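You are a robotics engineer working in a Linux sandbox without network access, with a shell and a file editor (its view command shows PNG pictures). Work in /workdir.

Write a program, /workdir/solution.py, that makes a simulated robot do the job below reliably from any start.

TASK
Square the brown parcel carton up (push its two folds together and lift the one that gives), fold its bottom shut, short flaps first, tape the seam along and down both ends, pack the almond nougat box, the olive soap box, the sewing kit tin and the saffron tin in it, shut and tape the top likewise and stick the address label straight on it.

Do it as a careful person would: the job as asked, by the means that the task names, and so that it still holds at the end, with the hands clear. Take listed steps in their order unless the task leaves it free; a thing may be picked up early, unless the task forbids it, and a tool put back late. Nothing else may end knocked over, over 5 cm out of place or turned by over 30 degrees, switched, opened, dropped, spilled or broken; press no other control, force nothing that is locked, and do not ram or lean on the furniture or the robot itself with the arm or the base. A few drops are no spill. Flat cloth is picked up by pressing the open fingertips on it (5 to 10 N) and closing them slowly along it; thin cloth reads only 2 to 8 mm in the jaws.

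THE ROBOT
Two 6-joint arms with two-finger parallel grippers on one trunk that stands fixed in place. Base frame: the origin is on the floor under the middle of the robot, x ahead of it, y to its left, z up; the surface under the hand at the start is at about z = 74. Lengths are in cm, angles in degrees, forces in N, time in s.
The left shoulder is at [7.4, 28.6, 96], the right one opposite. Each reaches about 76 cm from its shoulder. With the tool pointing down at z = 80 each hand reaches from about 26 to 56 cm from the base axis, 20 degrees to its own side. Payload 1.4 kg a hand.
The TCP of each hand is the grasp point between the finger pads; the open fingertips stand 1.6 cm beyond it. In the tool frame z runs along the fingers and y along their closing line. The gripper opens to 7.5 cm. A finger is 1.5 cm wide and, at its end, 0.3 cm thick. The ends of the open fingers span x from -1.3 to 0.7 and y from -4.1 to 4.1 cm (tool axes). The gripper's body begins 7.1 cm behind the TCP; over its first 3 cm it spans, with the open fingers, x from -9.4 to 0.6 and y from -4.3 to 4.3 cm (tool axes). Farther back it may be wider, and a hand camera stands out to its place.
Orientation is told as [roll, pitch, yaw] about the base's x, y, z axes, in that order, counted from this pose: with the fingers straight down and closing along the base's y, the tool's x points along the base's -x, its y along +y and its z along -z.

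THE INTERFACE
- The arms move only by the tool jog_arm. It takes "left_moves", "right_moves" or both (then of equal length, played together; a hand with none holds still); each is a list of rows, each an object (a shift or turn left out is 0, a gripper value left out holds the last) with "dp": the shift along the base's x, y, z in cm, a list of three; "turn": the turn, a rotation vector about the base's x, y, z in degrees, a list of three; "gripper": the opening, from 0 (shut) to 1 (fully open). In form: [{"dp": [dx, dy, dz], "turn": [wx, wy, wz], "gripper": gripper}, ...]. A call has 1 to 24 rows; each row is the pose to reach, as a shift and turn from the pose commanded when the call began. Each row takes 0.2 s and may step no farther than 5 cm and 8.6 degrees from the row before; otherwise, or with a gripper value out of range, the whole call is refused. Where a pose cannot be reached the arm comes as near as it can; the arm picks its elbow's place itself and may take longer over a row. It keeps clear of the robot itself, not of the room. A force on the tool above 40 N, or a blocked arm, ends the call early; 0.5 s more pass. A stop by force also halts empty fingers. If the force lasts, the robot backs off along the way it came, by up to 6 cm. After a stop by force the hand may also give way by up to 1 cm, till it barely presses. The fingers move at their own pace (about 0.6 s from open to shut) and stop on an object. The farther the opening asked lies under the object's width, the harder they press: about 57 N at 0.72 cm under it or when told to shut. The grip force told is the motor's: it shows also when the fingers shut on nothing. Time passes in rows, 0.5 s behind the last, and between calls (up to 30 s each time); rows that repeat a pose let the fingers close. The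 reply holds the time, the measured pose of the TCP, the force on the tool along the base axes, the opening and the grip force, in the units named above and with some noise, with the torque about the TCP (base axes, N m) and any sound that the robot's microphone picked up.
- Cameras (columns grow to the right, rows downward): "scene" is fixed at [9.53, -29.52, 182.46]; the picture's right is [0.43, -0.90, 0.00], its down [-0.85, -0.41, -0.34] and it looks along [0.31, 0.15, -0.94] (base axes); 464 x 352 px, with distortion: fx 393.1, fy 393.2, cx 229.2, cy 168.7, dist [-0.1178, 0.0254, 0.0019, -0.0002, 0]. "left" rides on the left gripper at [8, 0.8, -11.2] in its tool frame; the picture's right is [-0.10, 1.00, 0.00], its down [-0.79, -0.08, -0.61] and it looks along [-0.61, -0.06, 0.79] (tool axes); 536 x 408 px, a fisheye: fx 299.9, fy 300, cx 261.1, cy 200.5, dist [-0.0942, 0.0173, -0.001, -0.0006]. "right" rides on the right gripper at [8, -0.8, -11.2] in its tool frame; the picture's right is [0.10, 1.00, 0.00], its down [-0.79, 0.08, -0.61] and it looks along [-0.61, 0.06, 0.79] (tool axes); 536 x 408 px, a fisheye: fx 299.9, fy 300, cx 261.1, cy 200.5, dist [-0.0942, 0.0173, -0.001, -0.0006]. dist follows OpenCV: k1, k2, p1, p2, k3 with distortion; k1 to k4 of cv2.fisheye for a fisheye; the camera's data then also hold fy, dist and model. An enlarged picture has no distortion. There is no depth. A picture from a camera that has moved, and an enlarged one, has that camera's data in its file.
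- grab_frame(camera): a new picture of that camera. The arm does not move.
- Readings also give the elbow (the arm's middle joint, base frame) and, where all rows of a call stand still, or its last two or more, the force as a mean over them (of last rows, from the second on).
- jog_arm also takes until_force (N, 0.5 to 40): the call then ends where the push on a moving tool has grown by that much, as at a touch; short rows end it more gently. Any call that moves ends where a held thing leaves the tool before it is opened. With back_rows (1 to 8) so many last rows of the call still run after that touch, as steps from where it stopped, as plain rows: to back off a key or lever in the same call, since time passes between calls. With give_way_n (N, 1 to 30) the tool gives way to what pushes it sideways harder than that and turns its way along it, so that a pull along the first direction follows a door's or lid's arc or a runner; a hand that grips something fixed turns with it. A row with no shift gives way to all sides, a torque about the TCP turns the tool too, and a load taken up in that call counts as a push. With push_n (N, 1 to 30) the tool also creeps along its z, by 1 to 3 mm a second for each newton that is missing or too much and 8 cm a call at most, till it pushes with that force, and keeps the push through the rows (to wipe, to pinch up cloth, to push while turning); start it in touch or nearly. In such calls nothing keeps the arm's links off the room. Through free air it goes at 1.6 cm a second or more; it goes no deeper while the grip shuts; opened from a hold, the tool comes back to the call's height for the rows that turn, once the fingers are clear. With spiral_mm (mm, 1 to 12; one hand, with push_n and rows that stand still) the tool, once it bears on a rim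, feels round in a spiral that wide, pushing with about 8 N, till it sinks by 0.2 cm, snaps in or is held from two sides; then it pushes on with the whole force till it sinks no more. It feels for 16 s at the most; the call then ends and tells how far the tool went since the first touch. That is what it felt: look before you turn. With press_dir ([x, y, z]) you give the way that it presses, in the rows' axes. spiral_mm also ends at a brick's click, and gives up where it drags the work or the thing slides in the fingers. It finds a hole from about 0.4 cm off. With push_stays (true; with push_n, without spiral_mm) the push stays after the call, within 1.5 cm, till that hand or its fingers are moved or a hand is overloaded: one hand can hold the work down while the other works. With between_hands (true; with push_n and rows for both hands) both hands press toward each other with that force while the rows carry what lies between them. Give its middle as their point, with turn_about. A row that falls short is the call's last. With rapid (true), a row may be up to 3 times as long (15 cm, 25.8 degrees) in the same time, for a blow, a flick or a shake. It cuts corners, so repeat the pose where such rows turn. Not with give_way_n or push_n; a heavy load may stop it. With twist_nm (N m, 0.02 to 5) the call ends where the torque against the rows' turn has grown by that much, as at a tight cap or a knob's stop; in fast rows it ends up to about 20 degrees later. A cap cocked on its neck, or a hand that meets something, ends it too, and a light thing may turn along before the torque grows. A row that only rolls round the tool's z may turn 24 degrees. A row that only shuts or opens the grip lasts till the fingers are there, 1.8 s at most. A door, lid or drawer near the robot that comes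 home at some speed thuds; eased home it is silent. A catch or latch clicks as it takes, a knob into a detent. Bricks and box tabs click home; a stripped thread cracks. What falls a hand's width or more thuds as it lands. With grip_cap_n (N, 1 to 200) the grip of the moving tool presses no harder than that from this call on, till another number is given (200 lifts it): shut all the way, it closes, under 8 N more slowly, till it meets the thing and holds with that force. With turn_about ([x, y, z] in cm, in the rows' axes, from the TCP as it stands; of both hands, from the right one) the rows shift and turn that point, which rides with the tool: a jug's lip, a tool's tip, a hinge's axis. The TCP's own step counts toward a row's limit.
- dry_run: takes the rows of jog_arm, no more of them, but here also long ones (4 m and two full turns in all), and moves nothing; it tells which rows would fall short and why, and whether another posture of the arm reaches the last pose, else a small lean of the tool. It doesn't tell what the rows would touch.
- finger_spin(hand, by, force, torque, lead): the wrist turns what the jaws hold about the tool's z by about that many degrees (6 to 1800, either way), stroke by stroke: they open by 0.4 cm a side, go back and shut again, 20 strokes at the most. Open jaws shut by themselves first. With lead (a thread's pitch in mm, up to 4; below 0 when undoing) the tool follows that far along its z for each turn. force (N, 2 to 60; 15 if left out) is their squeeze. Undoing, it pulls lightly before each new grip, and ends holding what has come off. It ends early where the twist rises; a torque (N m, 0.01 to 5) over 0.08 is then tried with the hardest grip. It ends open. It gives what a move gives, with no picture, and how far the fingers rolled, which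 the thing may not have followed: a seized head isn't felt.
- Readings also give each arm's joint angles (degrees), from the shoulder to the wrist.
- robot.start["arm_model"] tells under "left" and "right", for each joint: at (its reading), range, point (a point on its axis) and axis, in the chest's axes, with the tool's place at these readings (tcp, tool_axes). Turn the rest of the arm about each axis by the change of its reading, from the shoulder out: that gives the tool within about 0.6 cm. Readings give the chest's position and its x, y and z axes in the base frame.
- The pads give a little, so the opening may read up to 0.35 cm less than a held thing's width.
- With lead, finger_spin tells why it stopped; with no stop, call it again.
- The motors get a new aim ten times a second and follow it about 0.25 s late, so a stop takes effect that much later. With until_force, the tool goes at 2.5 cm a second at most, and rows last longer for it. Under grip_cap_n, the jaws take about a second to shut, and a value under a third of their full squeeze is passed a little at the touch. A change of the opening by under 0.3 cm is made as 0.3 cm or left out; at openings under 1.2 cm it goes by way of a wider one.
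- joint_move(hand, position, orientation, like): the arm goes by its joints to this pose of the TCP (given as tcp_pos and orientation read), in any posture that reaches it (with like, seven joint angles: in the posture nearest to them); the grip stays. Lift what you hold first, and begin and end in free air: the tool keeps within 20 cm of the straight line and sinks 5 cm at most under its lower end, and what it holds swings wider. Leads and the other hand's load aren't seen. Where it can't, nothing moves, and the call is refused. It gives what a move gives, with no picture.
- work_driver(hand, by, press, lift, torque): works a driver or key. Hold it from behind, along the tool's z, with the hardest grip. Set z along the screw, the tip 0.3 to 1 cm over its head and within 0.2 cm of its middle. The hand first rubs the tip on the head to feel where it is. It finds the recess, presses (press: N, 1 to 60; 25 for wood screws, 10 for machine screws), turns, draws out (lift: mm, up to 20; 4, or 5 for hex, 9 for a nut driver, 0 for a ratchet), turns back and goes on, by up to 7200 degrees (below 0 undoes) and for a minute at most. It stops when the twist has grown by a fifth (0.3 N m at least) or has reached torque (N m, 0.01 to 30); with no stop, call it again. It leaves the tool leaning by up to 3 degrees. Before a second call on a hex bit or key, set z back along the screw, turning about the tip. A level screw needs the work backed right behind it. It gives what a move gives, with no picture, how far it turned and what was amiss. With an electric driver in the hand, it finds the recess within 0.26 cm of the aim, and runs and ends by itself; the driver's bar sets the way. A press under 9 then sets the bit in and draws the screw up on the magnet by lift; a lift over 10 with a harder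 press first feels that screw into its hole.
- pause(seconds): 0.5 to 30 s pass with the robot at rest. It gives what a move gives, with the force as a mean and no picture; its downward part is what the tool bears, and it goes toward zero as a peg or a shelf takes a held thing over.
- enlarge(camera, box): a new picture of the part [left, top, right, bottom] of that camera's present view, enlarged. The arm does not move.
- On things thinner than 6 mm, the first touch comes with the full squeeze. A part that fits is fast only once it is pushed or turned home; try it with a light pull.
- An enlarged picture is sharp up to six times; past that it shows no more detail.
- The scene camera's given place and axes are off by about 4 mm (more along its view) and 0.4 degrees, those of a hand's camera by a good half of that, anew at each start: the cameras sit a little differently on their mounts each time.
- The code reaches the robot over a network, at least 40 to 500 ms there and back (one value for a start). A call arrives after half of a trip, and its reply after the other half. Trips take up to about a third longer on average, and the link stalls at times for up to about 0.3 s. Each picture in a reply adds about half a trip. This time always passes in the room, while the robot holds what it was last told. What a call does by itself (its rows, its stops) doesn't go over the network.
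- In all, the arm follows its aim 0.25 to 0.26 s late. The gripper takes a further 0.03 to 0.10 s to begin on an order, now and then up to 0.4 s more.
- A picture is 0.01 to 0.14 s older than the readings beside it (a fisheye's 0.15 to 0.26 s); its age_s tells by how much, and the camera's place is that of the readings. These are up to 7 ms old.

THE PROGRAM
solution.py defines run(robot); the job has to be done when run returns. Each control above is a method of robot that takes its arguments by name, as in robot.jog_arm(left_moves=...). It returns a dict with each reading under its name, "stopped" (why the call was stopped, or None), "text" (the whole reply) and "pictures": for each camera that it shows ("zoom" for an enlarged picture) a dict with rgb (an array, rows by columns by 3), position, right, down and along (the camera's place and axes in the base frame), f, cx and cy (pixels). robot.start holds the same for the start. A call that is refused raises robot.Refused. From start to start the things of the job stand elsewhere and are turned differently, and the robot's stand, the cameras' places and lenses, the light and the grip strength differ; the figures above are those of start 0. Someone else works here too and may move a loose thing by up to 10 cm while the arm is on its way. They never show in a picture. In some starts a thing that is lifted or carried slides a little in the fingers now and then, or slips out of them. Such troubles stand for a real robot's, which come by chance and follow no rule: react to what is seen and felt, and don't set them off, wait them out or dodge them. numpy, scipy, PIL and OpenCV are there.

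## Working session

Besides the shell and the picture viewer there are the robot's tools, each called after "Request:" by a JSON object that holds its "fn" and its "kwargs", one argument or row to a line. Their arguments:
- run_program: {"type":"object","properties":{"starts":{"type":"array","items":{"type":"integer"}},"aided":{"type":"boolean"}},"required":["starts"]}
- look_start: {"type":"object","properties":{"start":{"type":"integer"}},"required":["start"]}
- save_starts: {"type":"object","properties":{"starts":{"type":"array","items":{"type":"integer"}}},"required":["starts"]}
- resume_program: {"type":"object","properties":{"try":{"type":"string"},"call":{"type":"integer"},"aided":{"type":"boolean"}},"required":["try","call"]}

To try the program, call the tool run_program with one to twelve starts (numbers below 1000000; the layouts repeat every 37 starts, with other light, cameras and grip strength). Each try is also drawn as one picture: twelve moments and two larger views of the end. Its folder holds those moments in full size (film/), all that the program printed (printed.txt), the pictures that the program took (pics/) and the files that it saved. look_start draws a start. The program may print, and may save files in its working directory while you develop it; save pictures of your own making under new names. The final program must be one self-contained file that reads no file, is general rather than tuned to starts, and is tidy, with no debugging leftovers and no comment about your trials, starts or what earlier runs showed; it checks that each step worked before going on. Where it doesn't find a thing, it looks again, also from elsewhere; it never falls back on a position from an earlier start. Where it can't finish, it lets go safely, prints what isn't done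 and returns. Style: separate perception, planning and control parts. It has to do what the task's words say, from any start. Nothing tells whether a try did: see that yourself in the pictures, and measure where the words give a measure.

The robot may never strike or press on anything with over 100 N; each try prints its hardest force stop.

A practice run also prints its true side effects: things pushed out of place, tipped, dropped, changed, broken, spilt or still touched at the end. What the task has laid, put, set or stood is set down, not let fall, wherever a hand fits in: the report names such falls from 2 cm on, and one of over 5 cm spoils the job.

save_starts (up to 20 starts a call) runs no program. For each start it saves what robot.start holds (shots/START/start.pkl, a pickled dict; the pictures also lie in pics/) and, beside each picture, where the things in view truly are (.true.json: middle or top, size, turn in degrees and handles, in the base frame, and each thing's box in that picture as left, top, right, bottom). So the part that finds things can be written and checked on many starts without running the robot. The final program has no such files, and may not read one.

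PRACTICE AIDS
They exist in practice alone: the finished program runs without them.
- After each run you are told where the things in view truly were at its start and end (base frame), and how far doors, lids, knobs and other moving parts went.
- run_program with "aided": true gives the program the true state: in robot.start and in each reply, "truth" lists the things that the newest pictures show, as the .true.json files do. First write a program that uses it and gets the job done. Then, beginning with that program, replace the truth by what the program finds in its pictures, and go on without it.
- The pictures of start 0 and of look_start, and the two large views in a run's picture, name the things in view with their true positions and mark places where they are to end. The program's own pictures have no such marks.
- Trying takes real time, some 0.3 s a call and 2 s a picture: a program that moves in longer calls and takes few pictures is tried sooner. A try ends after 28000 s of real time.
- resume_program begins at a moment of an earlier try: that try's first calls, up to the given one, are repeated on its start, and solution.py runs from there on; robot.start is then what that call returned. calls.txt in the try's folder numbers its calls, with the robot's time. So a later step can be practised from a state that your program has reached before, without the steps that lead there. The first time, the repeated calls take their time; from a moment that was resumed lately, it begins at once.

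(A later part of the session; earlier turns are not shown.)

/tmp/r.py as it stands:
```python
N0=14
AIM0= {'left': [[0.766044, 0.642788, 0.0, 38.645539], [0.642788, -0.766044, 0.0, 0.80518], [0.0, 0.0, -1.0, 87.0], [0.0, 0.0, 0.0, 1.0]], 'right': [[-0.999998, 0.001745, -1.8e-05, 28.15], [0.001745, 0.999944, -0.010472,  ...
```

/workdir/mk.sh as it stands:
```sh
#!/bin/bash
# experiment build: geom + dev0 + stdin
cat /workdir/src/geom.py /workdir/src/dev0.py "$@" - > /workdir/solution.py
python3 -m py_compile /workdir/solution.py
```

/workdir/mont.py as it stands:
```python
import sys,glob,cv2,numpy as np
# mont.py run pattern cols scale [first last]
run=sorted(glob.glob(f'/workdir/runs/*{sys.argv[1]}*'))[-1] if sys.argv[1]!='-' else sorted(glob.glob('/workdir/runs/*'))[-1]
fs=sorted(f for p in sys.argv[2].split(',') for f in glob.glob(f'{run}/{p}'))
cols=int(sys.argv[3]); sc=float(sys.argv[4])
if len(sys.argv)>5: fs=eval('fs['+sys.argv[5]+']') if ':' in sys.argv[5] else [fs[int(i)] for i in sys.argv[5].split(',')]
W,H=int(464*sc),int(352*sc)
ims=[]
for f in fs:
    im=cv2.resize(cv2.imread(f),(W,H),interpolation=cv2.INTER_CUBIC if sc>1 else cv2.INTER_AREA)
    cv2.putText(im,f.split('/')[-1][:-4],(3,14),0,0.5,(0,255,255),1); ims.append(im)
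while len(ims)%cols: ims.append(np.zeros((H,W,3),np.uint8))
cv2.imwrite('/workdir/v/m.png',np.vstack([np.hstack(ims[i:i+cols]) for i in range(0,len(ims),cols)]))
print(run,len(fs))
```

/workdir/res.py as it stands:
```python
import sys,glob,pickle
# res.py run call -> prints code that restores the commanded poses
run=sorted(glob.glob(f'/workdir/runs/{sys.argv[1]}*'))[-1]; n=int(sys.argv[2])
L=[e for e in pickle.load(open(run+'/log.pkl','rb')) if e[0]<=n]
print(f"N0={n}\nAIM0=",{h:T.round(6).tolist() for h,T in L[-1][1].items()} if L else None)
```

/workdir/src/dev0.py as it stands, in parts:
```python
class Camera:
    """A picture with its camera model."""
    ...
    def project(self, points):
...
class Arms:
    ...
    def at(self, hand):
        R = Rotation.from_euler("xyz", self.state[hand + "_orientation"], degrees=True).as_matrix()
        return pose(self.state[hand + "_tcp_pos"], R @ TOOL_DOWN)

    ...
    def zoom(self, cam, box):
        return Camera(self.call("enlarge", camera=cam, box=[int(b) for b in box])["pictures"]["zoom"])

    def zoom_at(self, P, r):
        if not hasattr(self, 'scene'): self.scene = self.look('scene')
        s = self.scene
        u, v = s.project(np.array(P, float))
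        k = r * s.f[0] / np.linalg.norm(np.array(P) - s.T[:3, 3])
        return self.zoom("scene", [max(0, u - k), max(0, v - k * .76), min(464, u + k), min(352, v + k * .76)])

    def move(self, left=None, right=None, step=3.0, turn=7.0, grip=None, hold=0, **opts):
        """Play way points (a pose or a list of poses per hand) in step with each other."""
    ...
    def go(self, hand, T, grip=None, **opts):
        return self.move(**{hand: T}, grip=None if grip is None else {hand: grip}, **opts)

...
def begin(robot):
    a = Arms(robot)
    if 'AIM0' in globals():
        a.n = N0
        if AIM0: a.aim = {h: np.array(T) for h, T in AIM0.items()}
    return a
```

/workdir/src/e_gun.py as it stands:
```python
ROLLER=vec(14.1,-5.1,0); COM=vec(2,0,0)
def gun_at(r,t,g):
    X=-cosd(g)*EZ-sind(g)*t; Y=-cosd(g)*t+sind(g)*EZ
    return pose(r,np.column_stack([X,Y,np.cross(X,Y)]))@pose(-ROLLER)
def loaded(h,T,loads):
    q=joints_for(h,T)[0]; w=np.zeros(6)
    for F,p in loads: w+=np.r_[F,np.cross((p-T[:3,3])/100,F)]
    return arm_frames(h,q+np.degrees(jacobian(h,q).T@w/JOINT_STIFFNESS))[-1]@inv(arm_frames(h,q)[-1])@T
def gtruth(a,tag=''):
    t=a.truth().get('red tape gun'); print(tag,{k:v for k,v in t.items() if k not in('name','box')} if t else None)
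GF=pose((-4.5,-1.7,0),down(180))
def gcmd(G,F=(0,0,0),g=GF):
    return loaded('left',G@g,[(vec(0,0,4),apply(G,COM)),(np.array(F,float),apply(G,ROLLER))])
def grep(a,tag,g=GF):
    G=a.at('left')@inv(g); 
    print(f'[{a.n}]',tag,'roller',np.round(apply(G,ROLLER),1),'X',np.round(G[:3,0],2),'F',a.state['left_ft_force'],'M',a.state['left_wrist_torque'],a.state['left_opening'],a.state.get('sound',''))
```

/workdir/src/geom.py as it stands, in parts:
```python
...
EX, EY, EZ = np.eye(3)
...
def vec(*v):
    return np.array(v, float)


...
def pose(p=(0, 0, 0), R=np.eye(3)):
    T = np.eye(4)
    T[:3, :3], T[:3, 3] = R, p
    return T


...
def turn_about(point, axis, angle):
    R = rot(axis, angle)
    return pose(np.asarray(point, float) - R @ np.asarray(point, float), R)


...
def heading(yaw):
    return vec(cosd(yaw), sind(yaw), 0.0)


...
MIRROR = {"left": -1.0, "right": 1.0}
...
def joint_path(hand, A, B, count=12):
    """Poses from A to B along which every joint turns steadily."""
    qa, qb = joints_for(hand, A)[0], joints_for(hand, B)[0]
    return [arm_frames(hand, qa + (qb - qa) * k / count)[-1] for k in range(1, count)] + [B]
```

View /workdir/v/m.png

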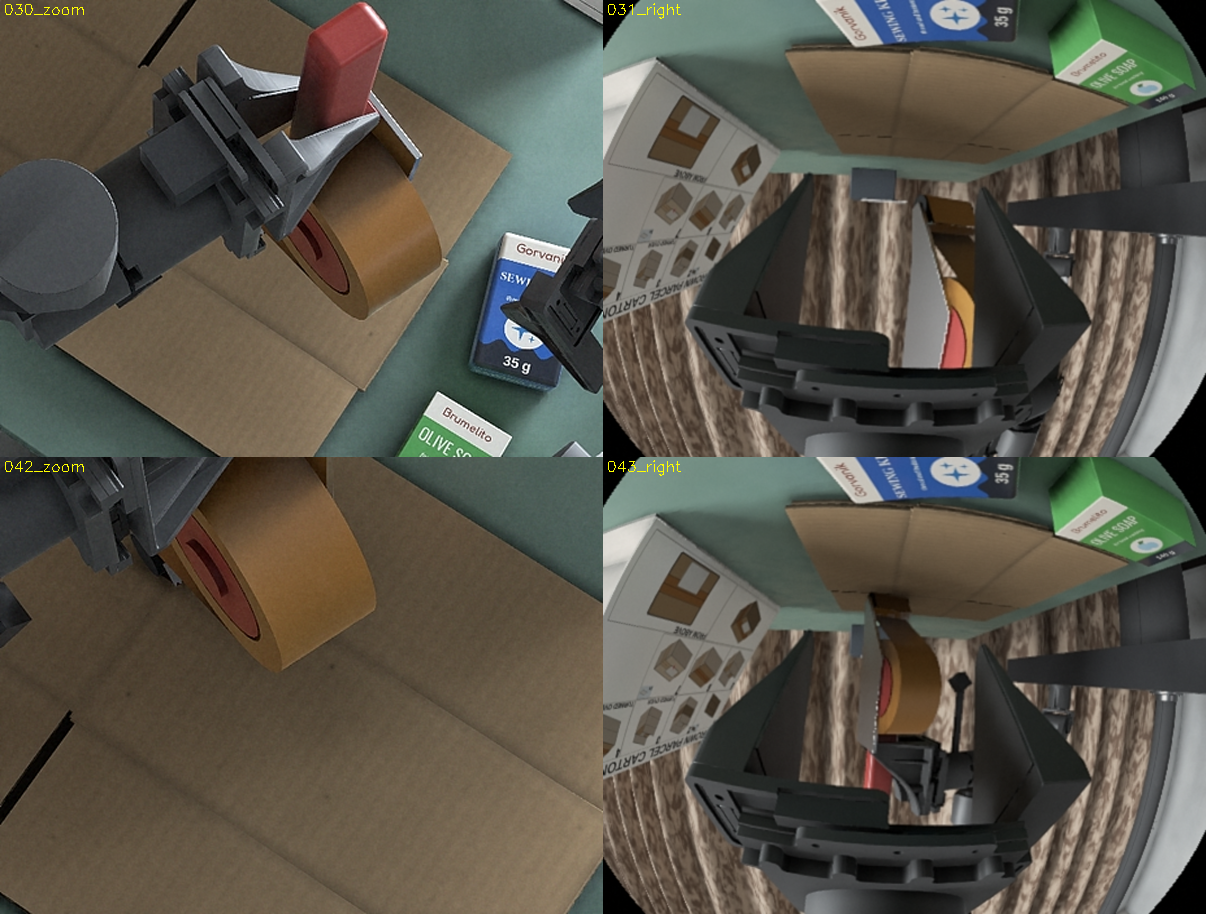

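```bash
cd /workdir; cat runs/035_start7/calls.txt | tail -3 | cut -c1-120; python3 res.py 035 33 > /tmp/r.py
cat >> src/dev0.py <<'EOF'


def hzoom(a, hand, p, r):
    T = a.at(hand); m = MIRROR[hand]
    C = T @ pose((8, -.8 * m, -11.2), np.array([[.1 * m, 1, 0], [-.79, .08 * m, -.61], [-.61, .06 * m, .79]]).T)
    c = Camera(dict(position=C[:3, 3], right=C[:3, 0], down=C[:3, 1], along=C[:3, 2], f=300, cx=261, cy=200, dist=[-.0942, .0173, -.001, -.0006], model='fisheye'))
    u, v = c.project(np.array(p, float)); k = max(45, r * 300 / np.linalg.norm(np.array(p) - C[:3, 3]))
    return a.zoom(hand, [max(0, u - k), max(0, v - k * .76), min(536, u + k), min(408, v + k * .76)])
EOF
./mk.sh /tmp/r.py src/e_gun.py <<'EOF'
def run(robot):
    a=begin(robot)
    t=heading(70); r=vec(46,-16,76.3)+15*t
    hzoom(a,'right',r,6)
    for sd in (6,12,-6):
        S=turn_about(r,t,sd)
        a.go('left',gcmd(S@gun_at(r,t,10),(0,0,-14)),step=1,hold=3); grep(a,f'side {sd}')
        hzoom(a,'right',r,6); gtruth(a)
        r=r+3*t; S=turn_about(r,t,sd)
        a.go('left',gcmd(S@gun_at(r,t,10),(0,0,-14)),step=1,hold=3); grep(a,f'side {sd}')
    a.go('left',gcmd(gun_at(r+3*EZ,t,10)),step=1,hold=3); grep(a,f'lift')
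    hzoom(a,'right',r,8); a.zoom_at(r-4*t,14)
EOF
```

```text
31 52.6 s jog_arm
32 52.7 s enlarge
33 52.8 s grab_frame
```

Request:
{"fn": "resume_program", "kwargs": {
  "try": "035_start7",
  "call": 33,
  "aided": true
}}

```text
start 7: the program ran to its end; ended at 73 s after 14 calls; force stops 0; side effects: parcel gun is still touched; picture: runs/036_start7/film.png
truly, at the start (base frame, cm): brown parcel carton middle [46.0, 4.5, 74.2], turned -90.0 degrees; almond nougat box middle [60.4, -43.7, 75.3], turned -1.0 degrees; brown parcel carton inside top [41.5, 4.5, 82.8], turned -90.0 degrees; olive soap box middle [39.0, -31.2, 75.7], turned -88.0 degrees; sewing kit tin middle [51.2, -30.5, 75.2], turned -71.0 degrees; saffron tin middle [36.4, -46.7, 75.2], turned -98.0 degrees; address label middle [50.5, 42.5, 81.5], turned -90.0 degrees; drawer front panel middle [38.3, -70.0, 77.6], turned -90.0 degrees; softener insert middle [42.5, -53.6, 75.9], turned -87.0 degrees; label feeder middle [53.1, 42.5, 77.7], turned -90.0 degrees; liquid detergent gate middle [55.0, -54.0, 76.8], turned -85.0 degrees; red tape gun middle [49.4, 26.5, 76.9], turned 0.0 degrees; soap drawer body middle [54.6, -70.0, 76.4], turned -90.0 degrees; bleach insert middle [41.5, -85.9, 75.9], turned -94.0 degrees; brown parcel carton left bottom flap middle [37.0, 8.0, 74.9], turned to 0.0 degrees (shut 90.0, open 0.0); brown parcel carton left wall middle [46.0, 8.0, 74.9], turned to 2.0 degrees (shut 90.0, open 0.0)
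truly, at the end (base frame, cm): brown parcel carton middle [46.0, 4.5, 74.2], turned -90.0 degrees; almond nougat box middle [60.4, -43.7, 75.3], turned -1.0 degrees; brown parcel carton inside top [41.5, 4.5, 82.8], turned -90.0 degrees; olive soap box middle [39.0, -31.2, 75.7], turned -88.0 degrees; sewing kit tin middle [51.2, -30.5, 75.2], turned -71.0 degrees; saffron tin middle [36.4, -46.7, 75.2], turned -98.0 degrees; address label middle [50.5, 42.5, 81.5], turned -90.0 degrees; red tape gun middle [51.9, 5.5, 92.7], turned 169.0 degrees; brown parcel carton right top flap middle [55.0, -16.0, 74.5], turned to -0.1 degrees (shut 90.0, open 0.0); brown parcel carton right wall middle [46.0, -16.0, 74.5], turned to 2.0 degrees (shut 90.0, open 0.0); brown parcel carton back top flap middle [55.4, -12.5, 75.1], turned to 0.4 degrees (shut 90.0, open 0.0); brown parcel carton left top flap middle [55.0, 8.0, 74.8], turned to 0.2 degrees (shut 90.0, open 0.0); brown parcel carton back wall middle [46.0, -12.5, 75.2], turned to 178.0 degrees (shut 90.0, open 0.0); brown parcel carton front top flap middle [55.4, 4.5, 74.2], turned to 0.0 degrees (shut 90.0, open 0.0); brown parcel carton left wall middle [46.0, 8.0, 74.9], turned to 2.0 degrees (shut 90.0, open 0.0); brown parcel carton right bottom flap middle [37.0, -16.0, 74.5], turned to 0.0 degrees (shut 90.0, open 0.0)
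truly, parts that move: brown parcel carton left bottom flap turns from 90 (shut) to 0 (open) degrees: 0 at the start, 0 to 0.3 on the way, 0.3 at the end; brown parcel carton left wall turns from 90 (shut) to 0 (open) degrees: 2 at the start, 2 to 2 on the way, 2 at the end; brown parcel carton front bottom flap turns from 90 (shut) to 0 (open) degrees: 0 at the start, 0 to 0 on the way, 0 at the end; brown parcel carton back bottom flap turns from 90 (shut) to 0 (open) degrees: 0 at the start, 0 to 0 on the way, 0 at the end; brown parcel carton back wall turns from 90 (shut) to 0 (open) degrees: 178 at the start, 178 to 178 on the way, 178 at the end; brown parcel carton front top flap turns from 90 (shut) to 0 (open) degrees: -0 at the start, -0 to -0 on the way, 0 at the end; brown parcel carton left top flap turns from 90 (shut) to 0 (open) degrees: 0 at the start, 0 to 0.4 on the way, 0.2 at the end; brown parcel carton right bottom flap turns from 90 (shut) to 0 (open) degrees: -0 at the start, -0 to -0 on the way, 0 at the end
  stopped: 35 stopped in row 7 (left hand): the arm was blocked; the commanded pose is now the measured one
[35] side 6 roller [51.6 -2.8 77.2] X [-0.13 -0.13 -0.98] F [0.5, 0.6, 0.9] M [-0.04, -0.17, 0.0] 2.19 
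 {'centre': [51.7, -4.5, 90.9], 'size': [30.7, 12.5, 5.8], 'yaw': -177.0, 'tilt': 83, 'foot_top_z': [75.0, 106.9], 'handles': [[53.6, -2.9, 100.1]]}
  stopped: 37 stopped in row 16 (left hand): the arm was blocked; the commanded pose is now the measured one
[37] side 6 roller [52.7 -0.1 77.2] X [-0.13 -0.14 -0.98] F [-0.4, 0.0, 2.0] M [0.09, -0.17, -0.04] 2.19 
[38] side 12 roller [52.2  0.6 76.5] X [-0.24 -0.08 -0.97] F [-1.6, -0.5, 10.2] M [0.44, 0.24, 0.03] 2.19 
 {'centre': [54.2, -1.9, 90.7], 'size': [30.7, 12.5, 5.8], 'yaw': 171.0, 'tilt': 75, 'foot_top_z': [74.8, 106.5], 'handles': [[57.1, -0.7, 99.6]]}
[40] side 12 roller [52.1  4.8 74.9] X [-0.29 -0.04 -0.96] F [1.0, -1.7, 9.1] M [0.47, 0.29, 0.01] 2.19 
[41] side -6 roller [52.8  4.7 75.3] X [ 0.01 -0.15 -0.99] F [0.4, -0.4, 12.3] M [0.62, 0.22, -0.01] 2.19 
 {'centre': [50.3, 3.7, 90.2], 'size': [30.7, 12.5, 5.8], 'yaw': 164.0, 'tilt': 74, 'foot_top_z': [74.5, 105.9], 'handles': [[53.3, 4.6, 99.2]]}
  stopped: 43 stopped in row 6 (left hand): the arm was blocked; the commanded pose is now the measured one
[43] side -6 roller [54.4  7.1 76. ] X [ 0.04 -0.15 -0.99] F [-0.3, 0.5, 1.0] M [0.13, -0.11, -0.03] 2.19 
[44] lift roller [53.6  6.5 78.4] X [-0.08 -0.16 -0.98] F [-0.7, 0.3, -4.6] M [0.03, -0.23, 0.01] 2.19
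```

```bash
cd /workdir; python3 mont.py - 'pics/*zoom.png' 3 1.0 -6:
```

```text
/workdir/runs/036_start7 6
```

View /workdir/v/m.png

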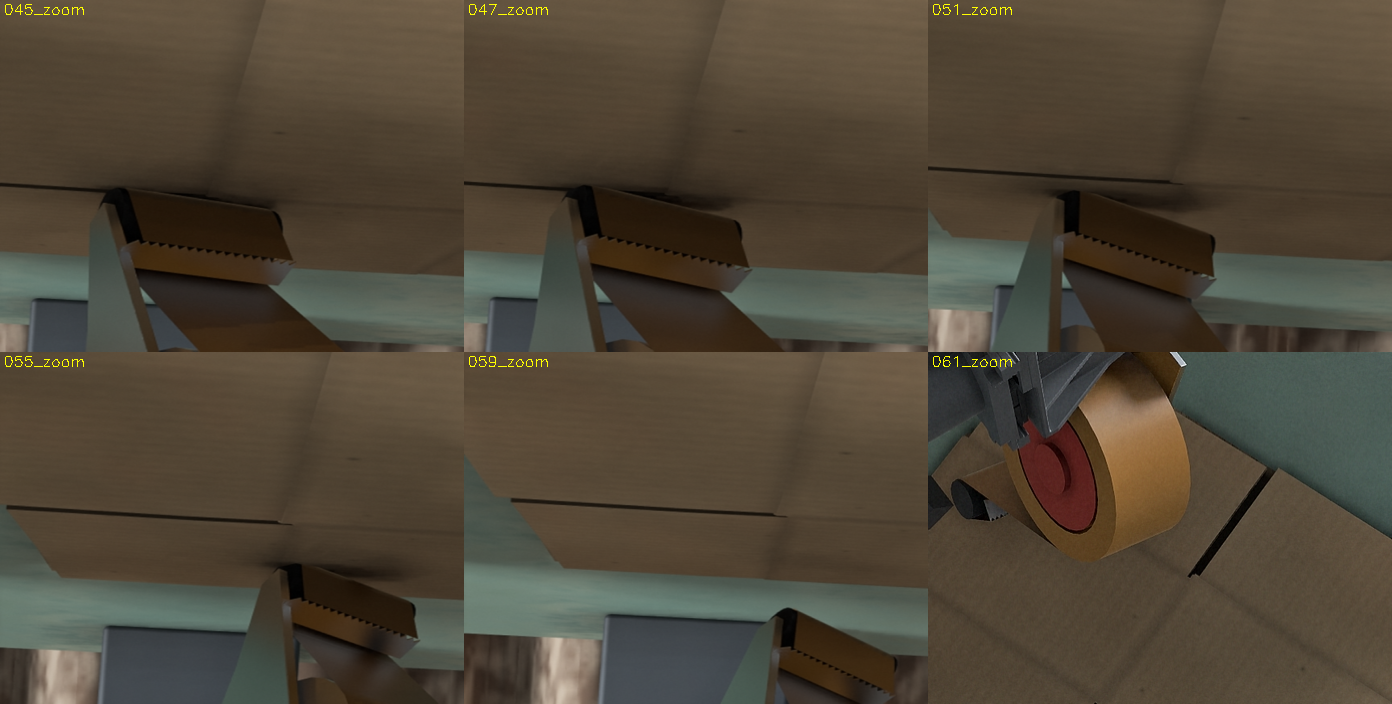

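```bash
cd /workdir; ./mk.sh /tmp/r.py src/e_gun.py <<'EOF'
def run(robot):
    a=begin(robot)
    t=heading(70); r=vec(46,-16,76.5)+6*t
    a.move(left=[gcmd(gun_at(r+9*t+2*EZ,t,10)),gcmd(turn_about(r,t,-3)@gun_at(r+2*EZ,t,10))],step=2,hold=1)
    for sd in (-3,-5,-7):
        S=turn_about(r,t,sd)
        a.go('left',gcmd(S@gun_at(r,t,10),(0,0,-9)),step=1,hold=3); grep(a,f'side {sd}')
        r=r+4*t; S=turn_about(r,t,sd)
        a.go('left',gcmd(S@gun_at(r,t,10),(0,0,-9)),step=1,hold=3); grep(a,f'side {sd}')
        hzoom(a,'right',r,6); gtruth(a)
    a.go('left',gcmd(gun_at(r+3*EZ,t,10)),step=1,hold=3); grep(a,f'lift')
    hzoom(a,'right',r,8); a.zoom_at(r-4*t,14)
EOF
```

```text
(no output)
```

Request:
{"fn": "resume_program", "kwargs": {
  "try": "035_start7",
  "call": 33,
  "aided": true
}}

```text
start 7: the program ran to its end; ended at 73 s after 14 calls; force stops 0; side effects: parcel gun is still touched; picture: runs/037_start7/film.png
truly, at the start (base frame, cm): brown parcel carton middle [46.0, 4.5, 74.2], turned -90.0 degrees; almond nougat box middle [60.4, -43.7, 75.3], turned -1.0 degrees; brown parcel carton inside top [41.5, 4.5, 82.8], turned -90.0 degrees; olive soap box middle [39.0, -31.2, 75.7], turned -88.0 degrees; sewing kit tin middle [51.2, -30.5, 75.2], turned -71.0 degrees; saffron tin middle [36.4, -46.7, 75.2], turned -98.0 degrees; address label middle [50.5, 42.5, 81.5], turned -90.0 degrees; drawer front panel middle [38.3, -70.0, 77.6], turned -90.0 degrees; softener insert middle [42.5, -53.6, 75.9], turned -87.0 degrees; label feeder middle [53.1, 42.5, 77.7], turned -90.0 degrees; liquid detergent gate middle [55.0, -54.0, 76.8], turned -85.0 degrees; red tape gun middle [49.4, 26.5, 76.9], turned 0.0 degrees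; soap drawer body middle [54.6, -70.0, 76.4], turned -90.0 degrees; bleach insert middle [41.5, -85.9, 75.9], turned -94.0 degrees; brown parcel carton left bottom flap middle [37.0, 8.0, 74.9], turned to 0.0 degrees (shut 90.0, open 0.0); brown parcel carton left wall middle [46.0, 8.0, 74.9], turned to 2.0 degrees (shut 90.0, open 0.0)
truly, at the end (base frame, cm): almond nougat box middle [60.4, -43.7, 75.3], turned -1.0 degrees; brown parcel carton inside top [41.5, 4.5, 82.8], turned -90.0 degrees; olive soap box middle [39.0, -31.2, 75.7], turned -88.0 degrees; sewing kit tin middle [51.2, -30.5, 75.2], turned -71.0 degrees; address label middle [50.5, 42.5, 81.5], turned -90.0 degrees; red tape gun middle [51.1, -0.5, 92.6], turned -165.0 degrees; brown parcel carton right top flap middle [55.0, -16.0, 74.5], turned to -0.1 degrees (shut 90.0, open 0.0); brown parcel carton right wall middle [46.0, -16.0, 74.5], turned to 2.0 degrees (shut 90.0, open 0.0); brown parcel carton back top flap middle [55.4, -12.5, 75.1], turned to 0.4 degrees (shut 90.0, open 0.0); brown parcel carton back wall middle [46.0, -12.5, 75.2], turned to 178.0 degrees (shut 90.0, open 0.0); brown parcel carton front top flap middle [55.4, 4.5, 74.2], turned to 0.0 degrees (shut 90.0, open 0.0); brown parcel carton left top flap middle [55.0, 8.0, 74.8], turned to 0.3 degrees (shut 90.0, open 0.0); brown parcel carton right bottom flap middle [37.0, -16.0, 74.5], turned to 0.0 degrees (shut 90.0, open 0.0); brown parcel carton left wall middle [46.0, 8.0, 74.9], turned to 2.0 degrees (shut 90.0, open 0.0); brown parcel carton back bottom flap middle [36.6, -12.5, 75.2], turned to 0.0 degrees (shut 90.0, open 0.0); liquid detergent gate middle [55.0, -54.0, 76.8], turned -85.0 degrees
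truly, parts that move: brown parcel carton left bottom flap turns from 90 (shut) to 0 (open) degrees: 0 at the start, 0 to 0.3 on the way, 0.3 at the end; brown parcel carton left wall turns from 90 (shut) to 0 (open) degrees: 2 at the start, 2 to 2 on the way, 2 at the end; brown parcel carton right top flap turns from 90 (shut) to 0 (open) degrees: -0.1 at the start, -0.1 to -0.1 on the way, -0.1 at the end; brown parcel carton right wall turns from 90 (shut) to 0 (open) degrees: 2 at the start, 2 to 2 on the way, 2 at the end; brown parcel carton back top flap turns from 90 (shut) to 0 (open) degrees: 0.4 at the start, 0.4 to 0.4 on the way, 0.4 at the end; brown parcel carton back wall turns from 90 (shut) to 0 (open) degrees: 178 at the start, 178 to 178 on the way, 178 at the end; brown parcel carton left top flap turns from 90 (shut) to 0 (open) degrees: 0.3 at the start, 0.3 to 0.3 on the way, 0.3 at the end; brown parcel carton right bottom flap turns from 90 (shut) to 0 (open) degrees: 0 at the start, 0 to 0 on the way, 0 at the end
[35] side -3 roller [48.  -9.9 76.9] X [-0.01 -0.16 -0.99] F [-1.6, 0.6, 7.1] M [0.46, 0.13, 0.04] 2.19 
[36] side -3 roller [49.5 -7.1 77. ] X [ 0.   -0.18 -0.98] F [0.9, -2.3, 5.6] M [0.28, 0.06, 0.05] 2.19 
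 {'centre': [47.9, -8.3, 90.9], 'size': [30.7, 12.5, 5.8], 'yaw': -93.0, 'tilt': 91, 'foot_top_z': [75.3, 106.5], 'handles': [[48.5, -6.3, 100.2]]}
[38] side -5 roller [49.4 -7.1 77.1] X [ 0.02 -0.2  -0.98] F [0.6, 0.3, 6.9] M [0.21, -0.05, -0.01] 2.19 
[39] side -5 roller [51.  -3.6 77.1] X [ 0.04 -0.2  -0.98] F [0.6, -1.2, 6.4] M [0.23, 0.05, 0.02] 2.19 
 {'centre': [48.9, -4.4, 90.9], 'size': [30.7, 12.5, 5.8], 'yaw': -65.0, 'tilt': 93, 'foot_top_z': [75.2, 106.7], 'handles': [[49.3, -2.2, 100.2]]}
[41] side -7 roller [51.  -3.2 77.1] X [ 0.06 -0.2  -0.98] F [-0.5, -1.8, 7.6] M [0.34, 0.07, -0.01] 2.19 
[42] side -7 roller [52.6  0.7 77. ] X [ 0.07 -0.2  -0.98] F [0.4, -1.5, 5.5] M [0.23, -0.12, 0.05] 2.19 
 {'centre': [49.9, -0.3, 90.8], 'size': [30.7, 12.5, 5.8], 'yaw': -47.0, 'tilt': 95, 'foot_top_z': [75.0, 106.5], 'handles': [[50.0, 1.9, 100.0]]}
[44] lift roller [52.   0.9 79.2] X [-0.06 -0.16 -0.98] F [0.4, -1.0, -4.8] M [0.07, -0.15, -0.04] 2.19
```

```bash
cd /workdir; python3 mont.py - 'pics/*zoom.png' 3 1.0 -5:
```

```text
/workdir/runs/037_start7 5
```

View /workdir/v/m.png

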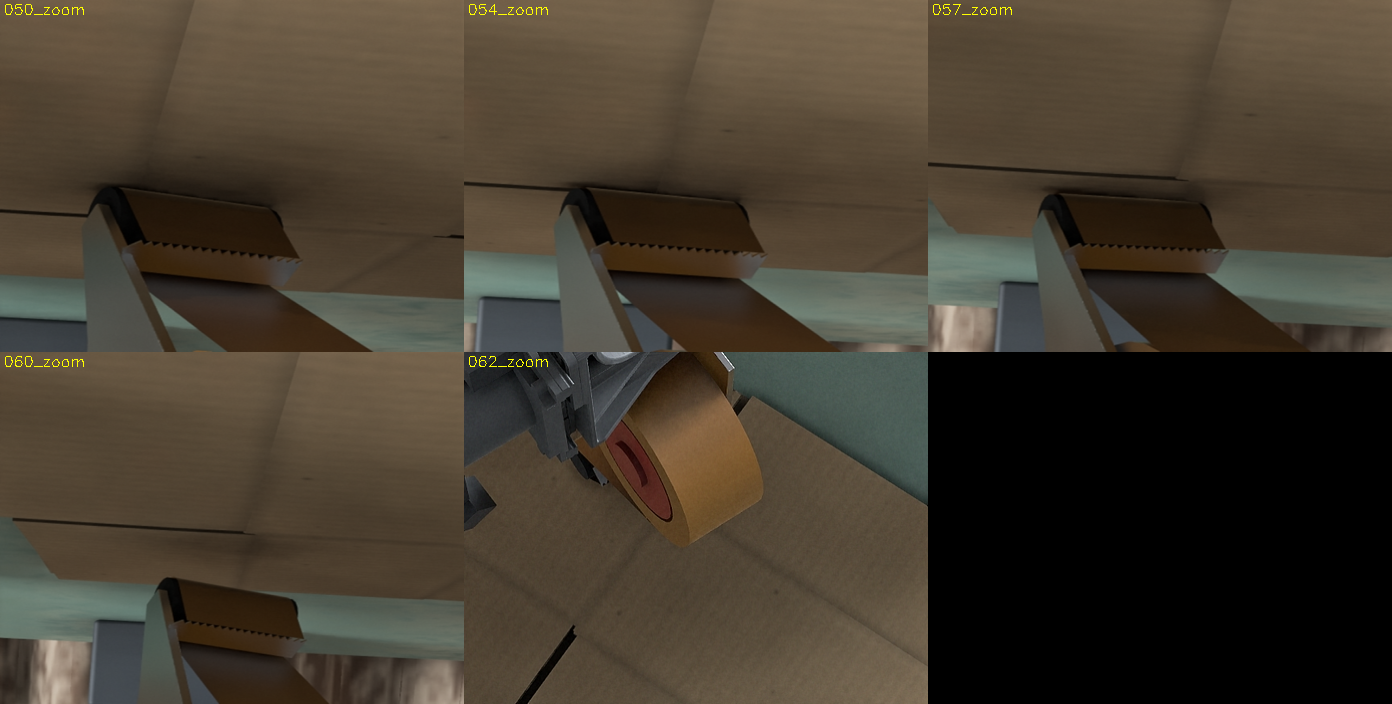

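```bash
cd /workdir; ./mk.sh /tmp/r.py src/e_gun.py <<'EOF'
def run(robot):
    a=begin(robot)
    t=heading(70); r0=vec(46,-16,76.6)
    a.move(left=[gcmd(gun_at(r0+15*t+3*EZ,t,10))],step=2)
    for g in (35,60,75,-30):
        r=r0+2*t; S=turn_about(r,t,-3)
        a.go('left',gcmd(S@gun_at(r+3*EZ,t,g)),step=2,hold=1)
        a.go('left',gcmd(S@gun_at(r,t,g),(0,0,-8)),step=1,hold=4); grep(a,f'g {g}')
        r=r+7*t; S=turn_about(r,t,-3)
        a.go('left',gcmd(S@gun_at(r,t,g),(0,0,-8)),step=1,hold=2); grep(a,f'g {g}')
        hzoom(a,'right',r-2*t,7)
        a.go('left',gcmd(S@gun_at(r+2.5*EZ,t,g)),step=1,hold=2); grep(a,f'lift')
        hzoom(a,'right',r-2*t,7)
EOF
```

```text
(no output)
```

Request:
{"fn": "resume_program", "kwargs": {
  "try": "035_start7",
  "call": 33,
  "aided": true
}}

```text
start 7: the program ran to its end; ended at 88 s after 25 calls; force stops 0; side effects: parcel gun is still touched; picture: runs/038_start7/film.png
truly, at the start (base frame, cm): brown parcel carton middle [46.0, 4.5, 74.2], turned -90.0 degrees; almond nougat box middle [60.4, -43.7, 75.3], turned -1.0 degrees; brown parcel carton inside top [41.5, 4.5, 82.8], turned -90.0 degrees; olive soap box middle [39.0, -31.2, 75.7], turned -88.0 degrees; sewing kit tin middle [51.2, -30.5, 75.2], turned -71.0 degrees; saffron tin middle [36.4, -46.7, 75.2], turned -98.0 degrees; address label middle [50.5, 42.5, 81.5], turned -90.0 degrees; drawer front panel middle [38.3, -70.0, 77.6], turned -90.0 degrees; softener insert middle [42.5, -53.6, 75.9], turned -87.0 degrees; label feeder middle [53.1, 42.5, 77.7], turned -90.0 degrees; liquid detergent gate middle [55.0, -54.0, 76.8], turned -85.0 degrees; red tape gun middle [49.4, 26.5, 76.9], turned 0.0 degrees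; soap drawer body middle [54.6, -70.0, 76.4], turned -90.0 degrees; bleach insert middle [41.5, -85.9, 75.9], turned -94.0 degrees; brown parcel carton left bottom flap middle [37.0, 8.0, 74.9], turned to 0.0 degrees (shut 90.0, open 0.0); brown parcel carton left wall middle [46.0, 8.0, 74.9], turned to 2.0 degrees (shut 90.0, open 0.0)
truly, at the end (base frame, cm): almond nougat box middle [60.4, -43.7, 75.3], turned -1.0 degrees; brown parcel carton inside top [41.5, 4.5, 82.9], turned -90.0 degrees; olive soap box middle [39.0, -31.2, 75.7], turned -88.0 degrees; sewing kit tin middle [51.2, -30.5, 75.2], turned -71.0 degrees; saffron tin middle [36.4, -46.7, 75.2], turned -98.0 degrees; address label middle [50.5, 42.5, 81.5], turned -90.0 degrees; red tape gun middle [53.5, 1.4, 87.9], turned -112.0 degrees; brown parcel carton left top flap middle [55.0, 8.0, 74.8], turned to 0.3 degrees (shut 90.0, open 0.0); brown parcel carton left wall middle [46.0, 8.0, 74.9], turned to 2.0 degrees (shut 90.0, open 0.0); brown parcel carton right top flap middle [55.0, -16.0, 74.5], turned to 0.0 degrees (shut 90.0, open 0.0); brown parcel carton right wall middle [46.0, -16.0, 74.5], turned to 2.0 degrees (shut 90.0, open 0.0); brown parcel carton back top flap middle [55.4, -12.5, 75.1], turned to 0.4 degrees (shut 90.0, open 0.0); brown parcel carton back wall middle [46.0, -12.5, 75.2], turned to 178.0 degrees (shut 90.0, open 0.0); brown parcel carton left bottom flap middle [37.0, 8.0, 74.8], turned to 0.3 degrees (shut 90.0, open 0.0); brown parcel carton right bottom flap middle [37.0, -16.0, 74.5], turned to 0.0 degrees (shut 90.0, open 0.0); brown parcel carton front bottom flap middle [36.6, 4.5, 74.2], turned to 0.0 degrees (shut 90.0, open 0.0)
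truly, parts that move: brown parcel carton left bottom flap turns from 90 (shut) to 0 (open) degrees: 0 at the start, 0 to 0.3 on the way, 0.3 at the end; brown parcel carton left wall turns from 90 (shut) to 0 (open) degrees: 2 at the start, 2 to 2 on the way, 2 at the end; brown parcel carton right top flap turns from 90 (shut) to 0 (open) degrees: -0.1 at the start, -0.1 to 0 on the way, 0 at the end; brown parcel carton right wall turns from 90 (shut) to 0 (open) degrees: 2 at the start, 2 to 2 on the way, 2 at the end; brown parcel carton back top flap turns from 90 (shut) to 0 (open) degrees: 0.4 at the start, 0.4 to 0.4 on the way, 0.4 at the end; brown parcel carton back wall turns from 90 (shut) to 0 (open) degrees: 178 at the start, 178 to 178 on the way, 178 at the end; brown parcel carton left top flap turns from 90 (shut) to 0 (open) degrees: 0.3 at the start, 0.3 to 0.3 on the way, 0.3 at the end; brown parcel carton right bottom flap turns from 90 (shut) to 0 (open) degrees: 0 at the start, 0 to 0 on the way, 0 at the end
[36] g 35 roller [ 47.  -14.5  78.1] X [-0.14 -0.56 -0.81] F [-1.0, 2.1, 7.0] M [-0.11, 0.42, -0.08] 2.19 
[37] g 35 roller [49.4 -8.9 78.3] X [-0.14 -0.58 -0.8 ] F [0.0, -2.1, 4.6] M [-0.45, 0.35, 0.05] 2.19 
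[39] lift roller [48.8 -7.7 78.9] X [-0.16 -0.56 -0.81] F [-0.5, -0.2, -5.7] M [0.09, -0.13, 0.03] 2.19 
  !! out of reach left -1.1 [ 35.  40. 128. -89. 105.  62.]
  !! out of reach left -0.7 [ 35.  40. 128. -89. 104.  61.]
[42] g 60 roller [ 46.8 -14.9  78.8] X [-0.27 -0.84 -0.47] F [0.1, -0.4, 7.7] M [-0.85, 0.62, -0.1] 2.19 
[43] g 60 roller [49.2 -8.6 78.8] X [-0.27 -0.84 -0.46] F [0.5, -1.8, 5.1] M [-1.1, 0.57, 0.04] 2.19 
  !! out of reach left -3.4 [ 24.  40. 130. -91.  94.  62.]
[45] lift roller [48.8 -7.8 79. ] X [-0.27 -0.83 -0.48] F [1.1, -1.4, -1.4] M [-0.35, 0.18, 0.05] 2.19 
  !! out of reach left -10.4 [ 30.  51. 126. -98. 100.  77.]
  !! out of reach left -10.0 [ 30.  52. 126. -98. 100.  76.]
  stopped: 48 stopped in row 18 (left hand): the arm was blocked; the commanded pose is now the measured one
[48] g 75 roller [ 50.9 -10.2  79.3] X [-0.25 -0.88 -0.41] F [2.8, -0.4, -2.8] M [-0.42, 0.1, 0.04] 2.2 
  !! out of reach left -4.3 [ 22.  55. 126. -92.  93.  67.]
[49] g 75 roller [ 50.8 -10.2  79.3] X [-0.25 -0.88 -0.41] F [0.6, 0.3, -2.5] M [-0.48, 0.18, -0.05] 2.19 
  !! out of reach left -11.7 [  19.   52.  127. -100.   89.   78.]
[51] lift roller [ 50.8 -10.2  79.3] X [-0.25 -0.88 -0.41] F [-0.1, -0.4, -2.8] M [-0.45, 0.22, -0.04] 2.19 
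  !! out of reach left -10.5 [ 22.  50. 128. -98.  92.  72.]
[54] g -30 roller [ 50.8 -10.2  79.3] X [-0.25 -0.88 -0.41] F [0.9, -0.1, -1.5] M [-0.45, 0.19, -0.02] 2.19 
[55] g -30 roller [ 50.8 -10.2  79.3] X [-0.25 -0.88 -0.41] F [0.9, -0.2, -1.8] M [-0.45, 0.21, -0.07] 2.19 
[57] lift roller [ 50.9 -10.2  79.3] X [-0.25 -0.88 -0.41] F [0.2, -0.3, -2.3] M [-0.46, 0.16, 0.01] 2.19
```

```bash
cd /workdir; python3 mont.py - 'pics/*zoom.png' 4 0.75 -8:
```

```text
/workdir/runs/038_start7 8
```

View /workdir/v/m.png

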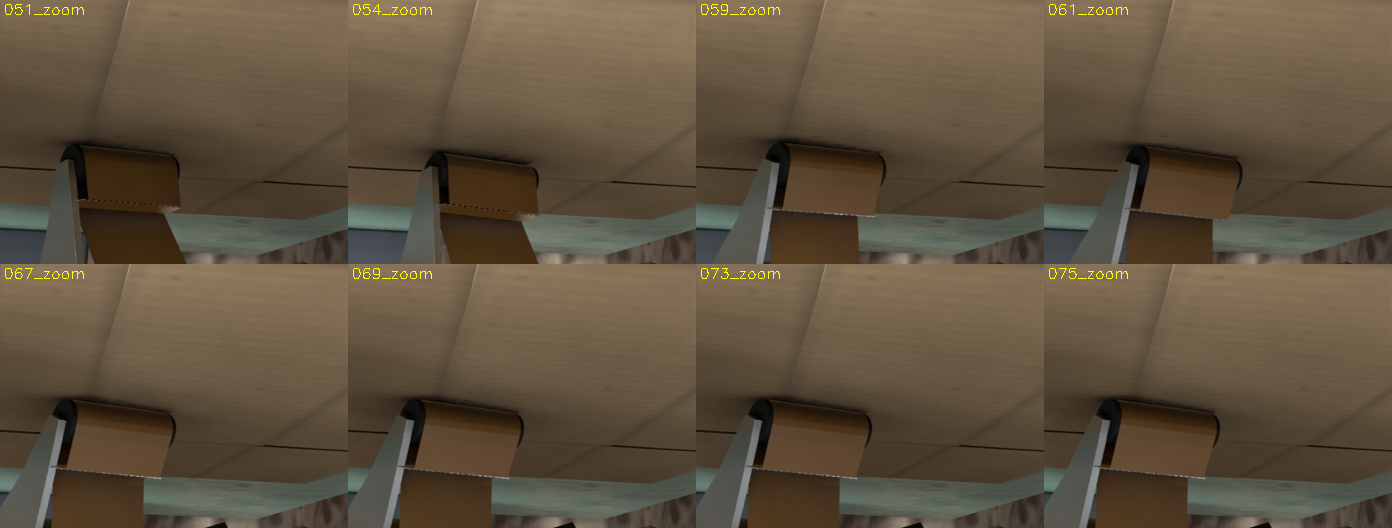

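```bash
cd /workdir
tail -12 runs/038_start7/calls.txt | cut -c1-200; ls runs/038_start7; cat runs/031_start10/printed.txt | cut -c1-260 | tail -30
```

```text
47 78.5 s jog_arm
48 83.1 s jog_arm
49 83.9 s jog_arm
50 84.0 s enlarge
51 84.8 s jog_arm
52 84.9 s enlarge
53 85.7 s jog_arm
54 86.5 s jog_arm
55 87.2 s jog_arm
56 87.3 s enlarge
57 88.1 s jog_arm
58 88.3 s enlarge
calls.txt
film
film.png
log.pkl
pics
printed.txt
solution.py
2 [0.3 3.  0.1] [ 0.2 -2.6  3. ] [-0.05, -0.03, 0.02] [-0.27, -0.06, -0.06] [-0.6  0.1  0.6 -0.6  0.   0.2] [-0.8 -0.4 -0.7 -1.9  0.3 -0.3] [(86.0, [46.5, -11.7, 82.8])] 0.1 0.1
3 [-0.9  2.8  0.2] [ 0.3 -3.3  3.6] [-0.03, -0.01, 0.02] [-0.23, -0.07, -0.05] [-0.9  0.1  0.5 -0.6  0.4  0.3] [-1.  -0.5 -0.5 -2.3  0.7  0.1] [(86.0, [46.5, -11.7, 82.8])] 0.1 0.1
4 [-0.6  3.8 -0.6] [ 0.8 -4.8  3.1] [-0.01, 0.0, 0.02] [-0.24, -0.02, -0.08] [-1.1  0.1  0.4 -0.5  0.6  0.2] [-1.2 -0.5 -0.5 -2.4  1.   0.4] [(85.9, [46.5, -11.7, 82.8])] 0.0 0.0
5 [-0.3  4.4  0. ] [ 0.7 -4.5  1.2] [-0.06, 0.02, 0.1] [-0.32, 0.05, -0.15] [-1.3  0.1  0.2 -0.5  0.6  0.3] [-1.5 -0.5 -0.6 -2.2  1.2  0.4] [(85.9, [46.5, -11.7, 82.9])] 0.1 0.1
6 [-1.4  6.1 -0.2] [-0.6 -5.7  3.4] [-0.07, -0.01, 0.08] [-0.48, 0.03, -0.25] [-1.6  0.1  0.   0.1  0.7  0.3] [-1.6 -0.5 -0.7 -1.8  1.3  0.2] [(85.9, [46.3, -11.7, 83.0])] 0.1 0.0
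7 [ 0.5  0.5 -0.1] [ 1.1 -1.6  0.9] [0.07, -0.01, 0.08] [-0.22, -0.05, -0.09] [-0.7  0.1  0.  -0.2  0.8  0.4] [-0.9 -0.5 -0.4 -2.4  1.5  0.8] [(63.3, [48.8, -11.1, 89.2])] 0.1 0.1
```

```bash
cd /workdir; python3 res.py 038 47 > /tmp/r.py; ./mk.sh /tmp/r.py src/e_gun.py <<'EOF'
def run(robot):
    a=begin(robot)
    t=heading(70); r=vec(46,-16,76.6)+2*t
    for g in (75,80,-30):
        a.go('left',gcmd(gun_at(r+3*EZ,t,g)),step=2,hold=1); print(a.state['text']); print([k for k in a.state if not k.startswith(('left','right'))])
EOF
```

```text
(no output)
```

Request:
{"fn": "resume_program", "kwargs": {
  "try": "038_start7",
  "call": 47
}}

```text
start 7: the program ran to its end; ended at 84 s after 3 calls; force stops 0; side effects: parcel gun is still touched; picture: runs/039_start7/film.png
truly, at the start (base frame, cm): brown parcel carton middle [46.0, 4.5, 74.2], turned -90.0 degrees; almond nougat box middle [60.4, -43.7, 75.3], turned -1.0 degrees; brown parcel carton inside top [41.5, 4.5, 82.8], turned -90.0 degrees; olive soap box middle [39.0, -31.2, 75.7], turned -88.0 degrees; sewing kit tin middle [51.2, -30.5, 75.2], turned -71.0 degrees; saffron tin middle [36.4, -46.7, 75.2], turned -98.0 degrees; address label middle [50.5, 42.5, 81.5], turned -90.0 degrees; drawer front panel middle [38.3, -70.0, 77.6], turned -90.0 degrees; softener insert middle [42.5, -53.6, 75.9], turned -87.0 degrees; label feeder middle [53.1, 42.5, 77.7], turned -90.0 degrees; liquid detergent gate middle [55.0, -54.0, 76.8], turned -85.0 degrees; red tape gun middle [49.4, 26.5, 76.9], turned 0.0 degrees; soap drawer body middle [54.6, -70.0, 76.4], turned -90.0 degrees; bleach insert middle [41.5, -85.9, 75.9], turned -94.0 degrees; brown parcel carton left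 bottom flap middle [37.0, 8.0, 74.9], turned to 0.0 degrees (shut 90.0, open 0.0); brown parcel carton left wall middle [46.0, 8.0, 74.9], turned to 2.0 degrees (shut 90.0, open 0.0)
truly, at the end (base frame, cm): almond nougat box middle [60.4, -43.7, 75.3], turned -1.0 degrees; brown parcel carton inside top [41.5, 4.5, 82.8], turned -90.0 degrees; olive soap box middle [39.0, -31.2, 75.7], turned -88.0 degrees; sewing kit tin middle [51.2, -30.5, 75.2], turned -71.0 degrees; address label middle [50.5, 42.5, 81.5], turned -90.0 degrees; red tape gun middle [44.7, -19.9, 88.6], turned 76.0 degrees; brown parcel carton right top flap middle [55.0, -16.0, 74.5], turned to 0.0 degrees (shut 90.0, open 0.0); brown parcel carton right wall middle [46.0, -16.0, 74.5], turned to 2.0 degrees (shut 90.0, open 0.0); brown parcel carton back wall middle [46.0, -12.5, 75.2], turned to 178.0 degrees (shut 90.0, open 0.0); brown parcel carton right bottom flap middle [37.0, -16.0, 74.5], turned to 0.0 degrees (shut 90.0, open 0.0); brown parcel carton back top flap middle [55.4, -12.5, 75.1], turned to 0.4 degrees (shut 90.0, open 0.0); brown parcel carton back bottom flap middle [36.6, -12.5, 75.2], turned to 0.0 degrees (shut 90.0, open 0.0); liquid detergent gate middle [55.0, -54.0, 76.8], turned -85.0 degrees; softener insert middle [42.5, -53.6, 75.9], turned -87.0 degrees; brown parcel carton front bottom flap middle [36.6, 4.5, 74.2], turned to 0.0 degrees (shut 90.0, open 0.0); brown parcel carton front top flap middle [55.4, 4.5, 74.2], turned to 0.0 degrees (shut 90.0, open 0.0)
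truly, parts that move: brown parcel carton left bottom flap turns from 90 (shut) to 0 (open) degrees: 0 at the start, 0 to 0.3 on the way, 0.3 at the end; brown parcel carton left wall turns from 90 (shut) to 0 (open) degrees: 2 at the start, 2 to 2 on the way, 2 at the end; brown parcel carton right top flap turns from 90 (shut) to 0 (open) degrees: -0.1 at the start, -0.1 to 0 on the way, 0 at the end; brown parcel carton right wall turns from 90 (shut) to 0 (open) degrees: 2 at the start, 2 to 2 on the way, 2 at the end; brown parcel carton back top flap turns from 90 (shut) to 0 (open) degrees: 0.4 at the start, 0.4 to 0.4 on the way, 0.4 at the end; brown parcel carton back wall turns from 90 (shut) to 0 (open) degrees: 178 at the start, 178 to 178 on the way, 178 at the end; brown parcel carton left top flap turns from 90 (shut) to 0 (open) degrees: 0.3 at the start, 0.3 to 0.3 on the way, 0.3 at the end; brown parcel carton right bottom flap turns from 90 (shut) to 0 (open) degrees: 0 at the start, 0 to 0 on the way, 0 at the end
ing: 2.19
left_gripper_force: 53.2
left_joint angles: [24.0, 41.9, 0.0, 129.1, -81.7, 93.5, 62.6]
left_elbow: [23.92, 22.0, 115.62]
right_tcp_pos: [52.05, -30.03, 86.12]
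right_orientation: [-0.2, -54.7, 89.9]
right_ft_force: [-2.5, 0.4, -1.0]
right_wrist_torque: [-0.01, -0.02, -0.01]
right_opening: 7.5
right_gripper_force: 0.1
right_joint angles: [-13.6, 58.7, 0.0, 52.7, 86.6, 37.4, -112.3]
right_elbow: [29.9, -35.81, 109.7]
left joints allow a turn about the tool's z of: [170.0, -50.0]
chest position: [-0.01, 0.01, 95.99]
chest axes: [[1.0, 0.0, 0.0], [0.0, 1.0, 0.0], [0.0, 0.0, 1.0]]
['stopped', 'text', 'time_s', 'chest position', 'chest axes', 'pictures', 'arm_model']
  !! out of reach left -7.3 [ 29.  53. 124. -95.  99.  83.]
time_s: 80.4
left_tcp_pos: [53.84, 6.02, 89.44]
left_orientation: [-90.4, -22.6, 69.2]
left_ft_force: [-1.2, -0.6, 0.5]
left_wrist_torque: [-0.25, 0.03, 0.08]
left_opening: 2.19
left_gripper_force: 53.1
left_joint angles: [22.8, 44.9, 0.0, 129.0, -84.2, 91.8, 67.3]
left_elbow: [25.0, 21.99, 114.71]
right_tcp_pos: [52.05, -30.03, 86.12]
right_orientation: [-0.2, -54.7, 89.9]
right_ft_force: [-1.4, 0.9, -0.3]
right_wrist_torque: [-0.06, 0.0, -0.02]
right_opening: 7.5
right_gripper_force: 0.0
right_joint angles: [-13.6, 58.7, 0.0, 52.6, 86.6, 37.4, -112.3]
right_elbow: [29.9, -35.81, 109.7]
left joints allow a turn about the tool's z of: [180.0, -30.0]
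chest position: [-0.01, 0.01, 95.99]
chest axes: [[1.0, 0.0, 0.0], [0.0, 1.0, 0.0], [0.0, 0.0, 1.0]]
['stopped', 'text', 'time_s', 'chest position', 'chest axes', 'pictures', 'arm_model']
  !! out of reach left -5.1 [ 31.  51. 124. -93. 101.  75.]
time_s: 84.4
left_tcp_pos: [43.53, -22.18, 93.51]
left_orientation: [93.7, -45.2, -105.2]
left_ft_force: [-1.2, 4.5, -3.8]
left_wrist_torque: [-0.23, 0.0, -0.07]
left_opening: 2.19
left_gripper_force: 53.3
left_joint angles: [68.3, 64.8, 0.0, 67.2, -46.6, 145.7, -48.5]
left_elbow: [15.6, 5.92, 107.21]
right_tcp_pos: [52.05, -30.03, 86.12]
right_orientation: [-0.2, -54.7, 89.9]
right_ft_force: [-1.6, 0.6, 0.9]
right_wrist_torque: [-0.03, 0.0, 0.01]
right_opening: 7.5
right_gripper_force: 0.1
right_joint angles: [-13.5, 58.7, 0.0, 52.6, 86.6, 37.4, -112.3]
right_elbow: [29.9, -35.81, 109.7]
left joints allow a turn about the tool's z of: [60.0, -160.0]
chest position: [-0.01, 0.01, 95.99]
chest axes: [[1.0, 0.0, -0.0001], [0.0, 1.0, 0.0], [0.0001, 0.0, 1.0]]
['stopped', 'text', 'time_s', 'chest position', 'chest axes', 'pictures', 'arm_model']
```

```bash
cd /workdir; grep -vE '^(left_|right_|chest|time_s)' runs/039_start7/printed.txt | cut -c1-400; head -5 runs/039_start7/printed.txt
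```

```text
  !! out of reach left -4.2 [ 30.  49. 125. -92. 100.  78.]
left joints allow a turn about the tool's z of: [170.0, -50.0]
['stopped', 'text', 'time_s', 'chest position', 'chest axes', 'pictures', 'arm_model']
  !! out of reach left -7.3 [ 29.  53. 124. -95.  99.  83.]
left joints allow a turn about the tool's z of: [180.0, -30.0]
['stopped', 'text', 'time_s', 'chest position', 'chest axes', 'pictures', 'arm_model']
  !! out of reach left -5.1 [ 31.  51. 124. -93. 101.  75.]
left joints allow a turn about the tool's z of: [60.0, -160.0]
['stopped', 'text', 'time_s', 'chest position', 'chest axes', 'pictures', 'arm_model']
  !! out of reach left -4.2 [ 30.  49. 125. -92. 100.  78.]
time_s: 79.4
left_tcp_pos: [53.8, 5.52, 90.65]
left_orientation: [-90.8, -27.4, 69.8]
left_ft_force: [-0.4, 0.3, -0.8]
```

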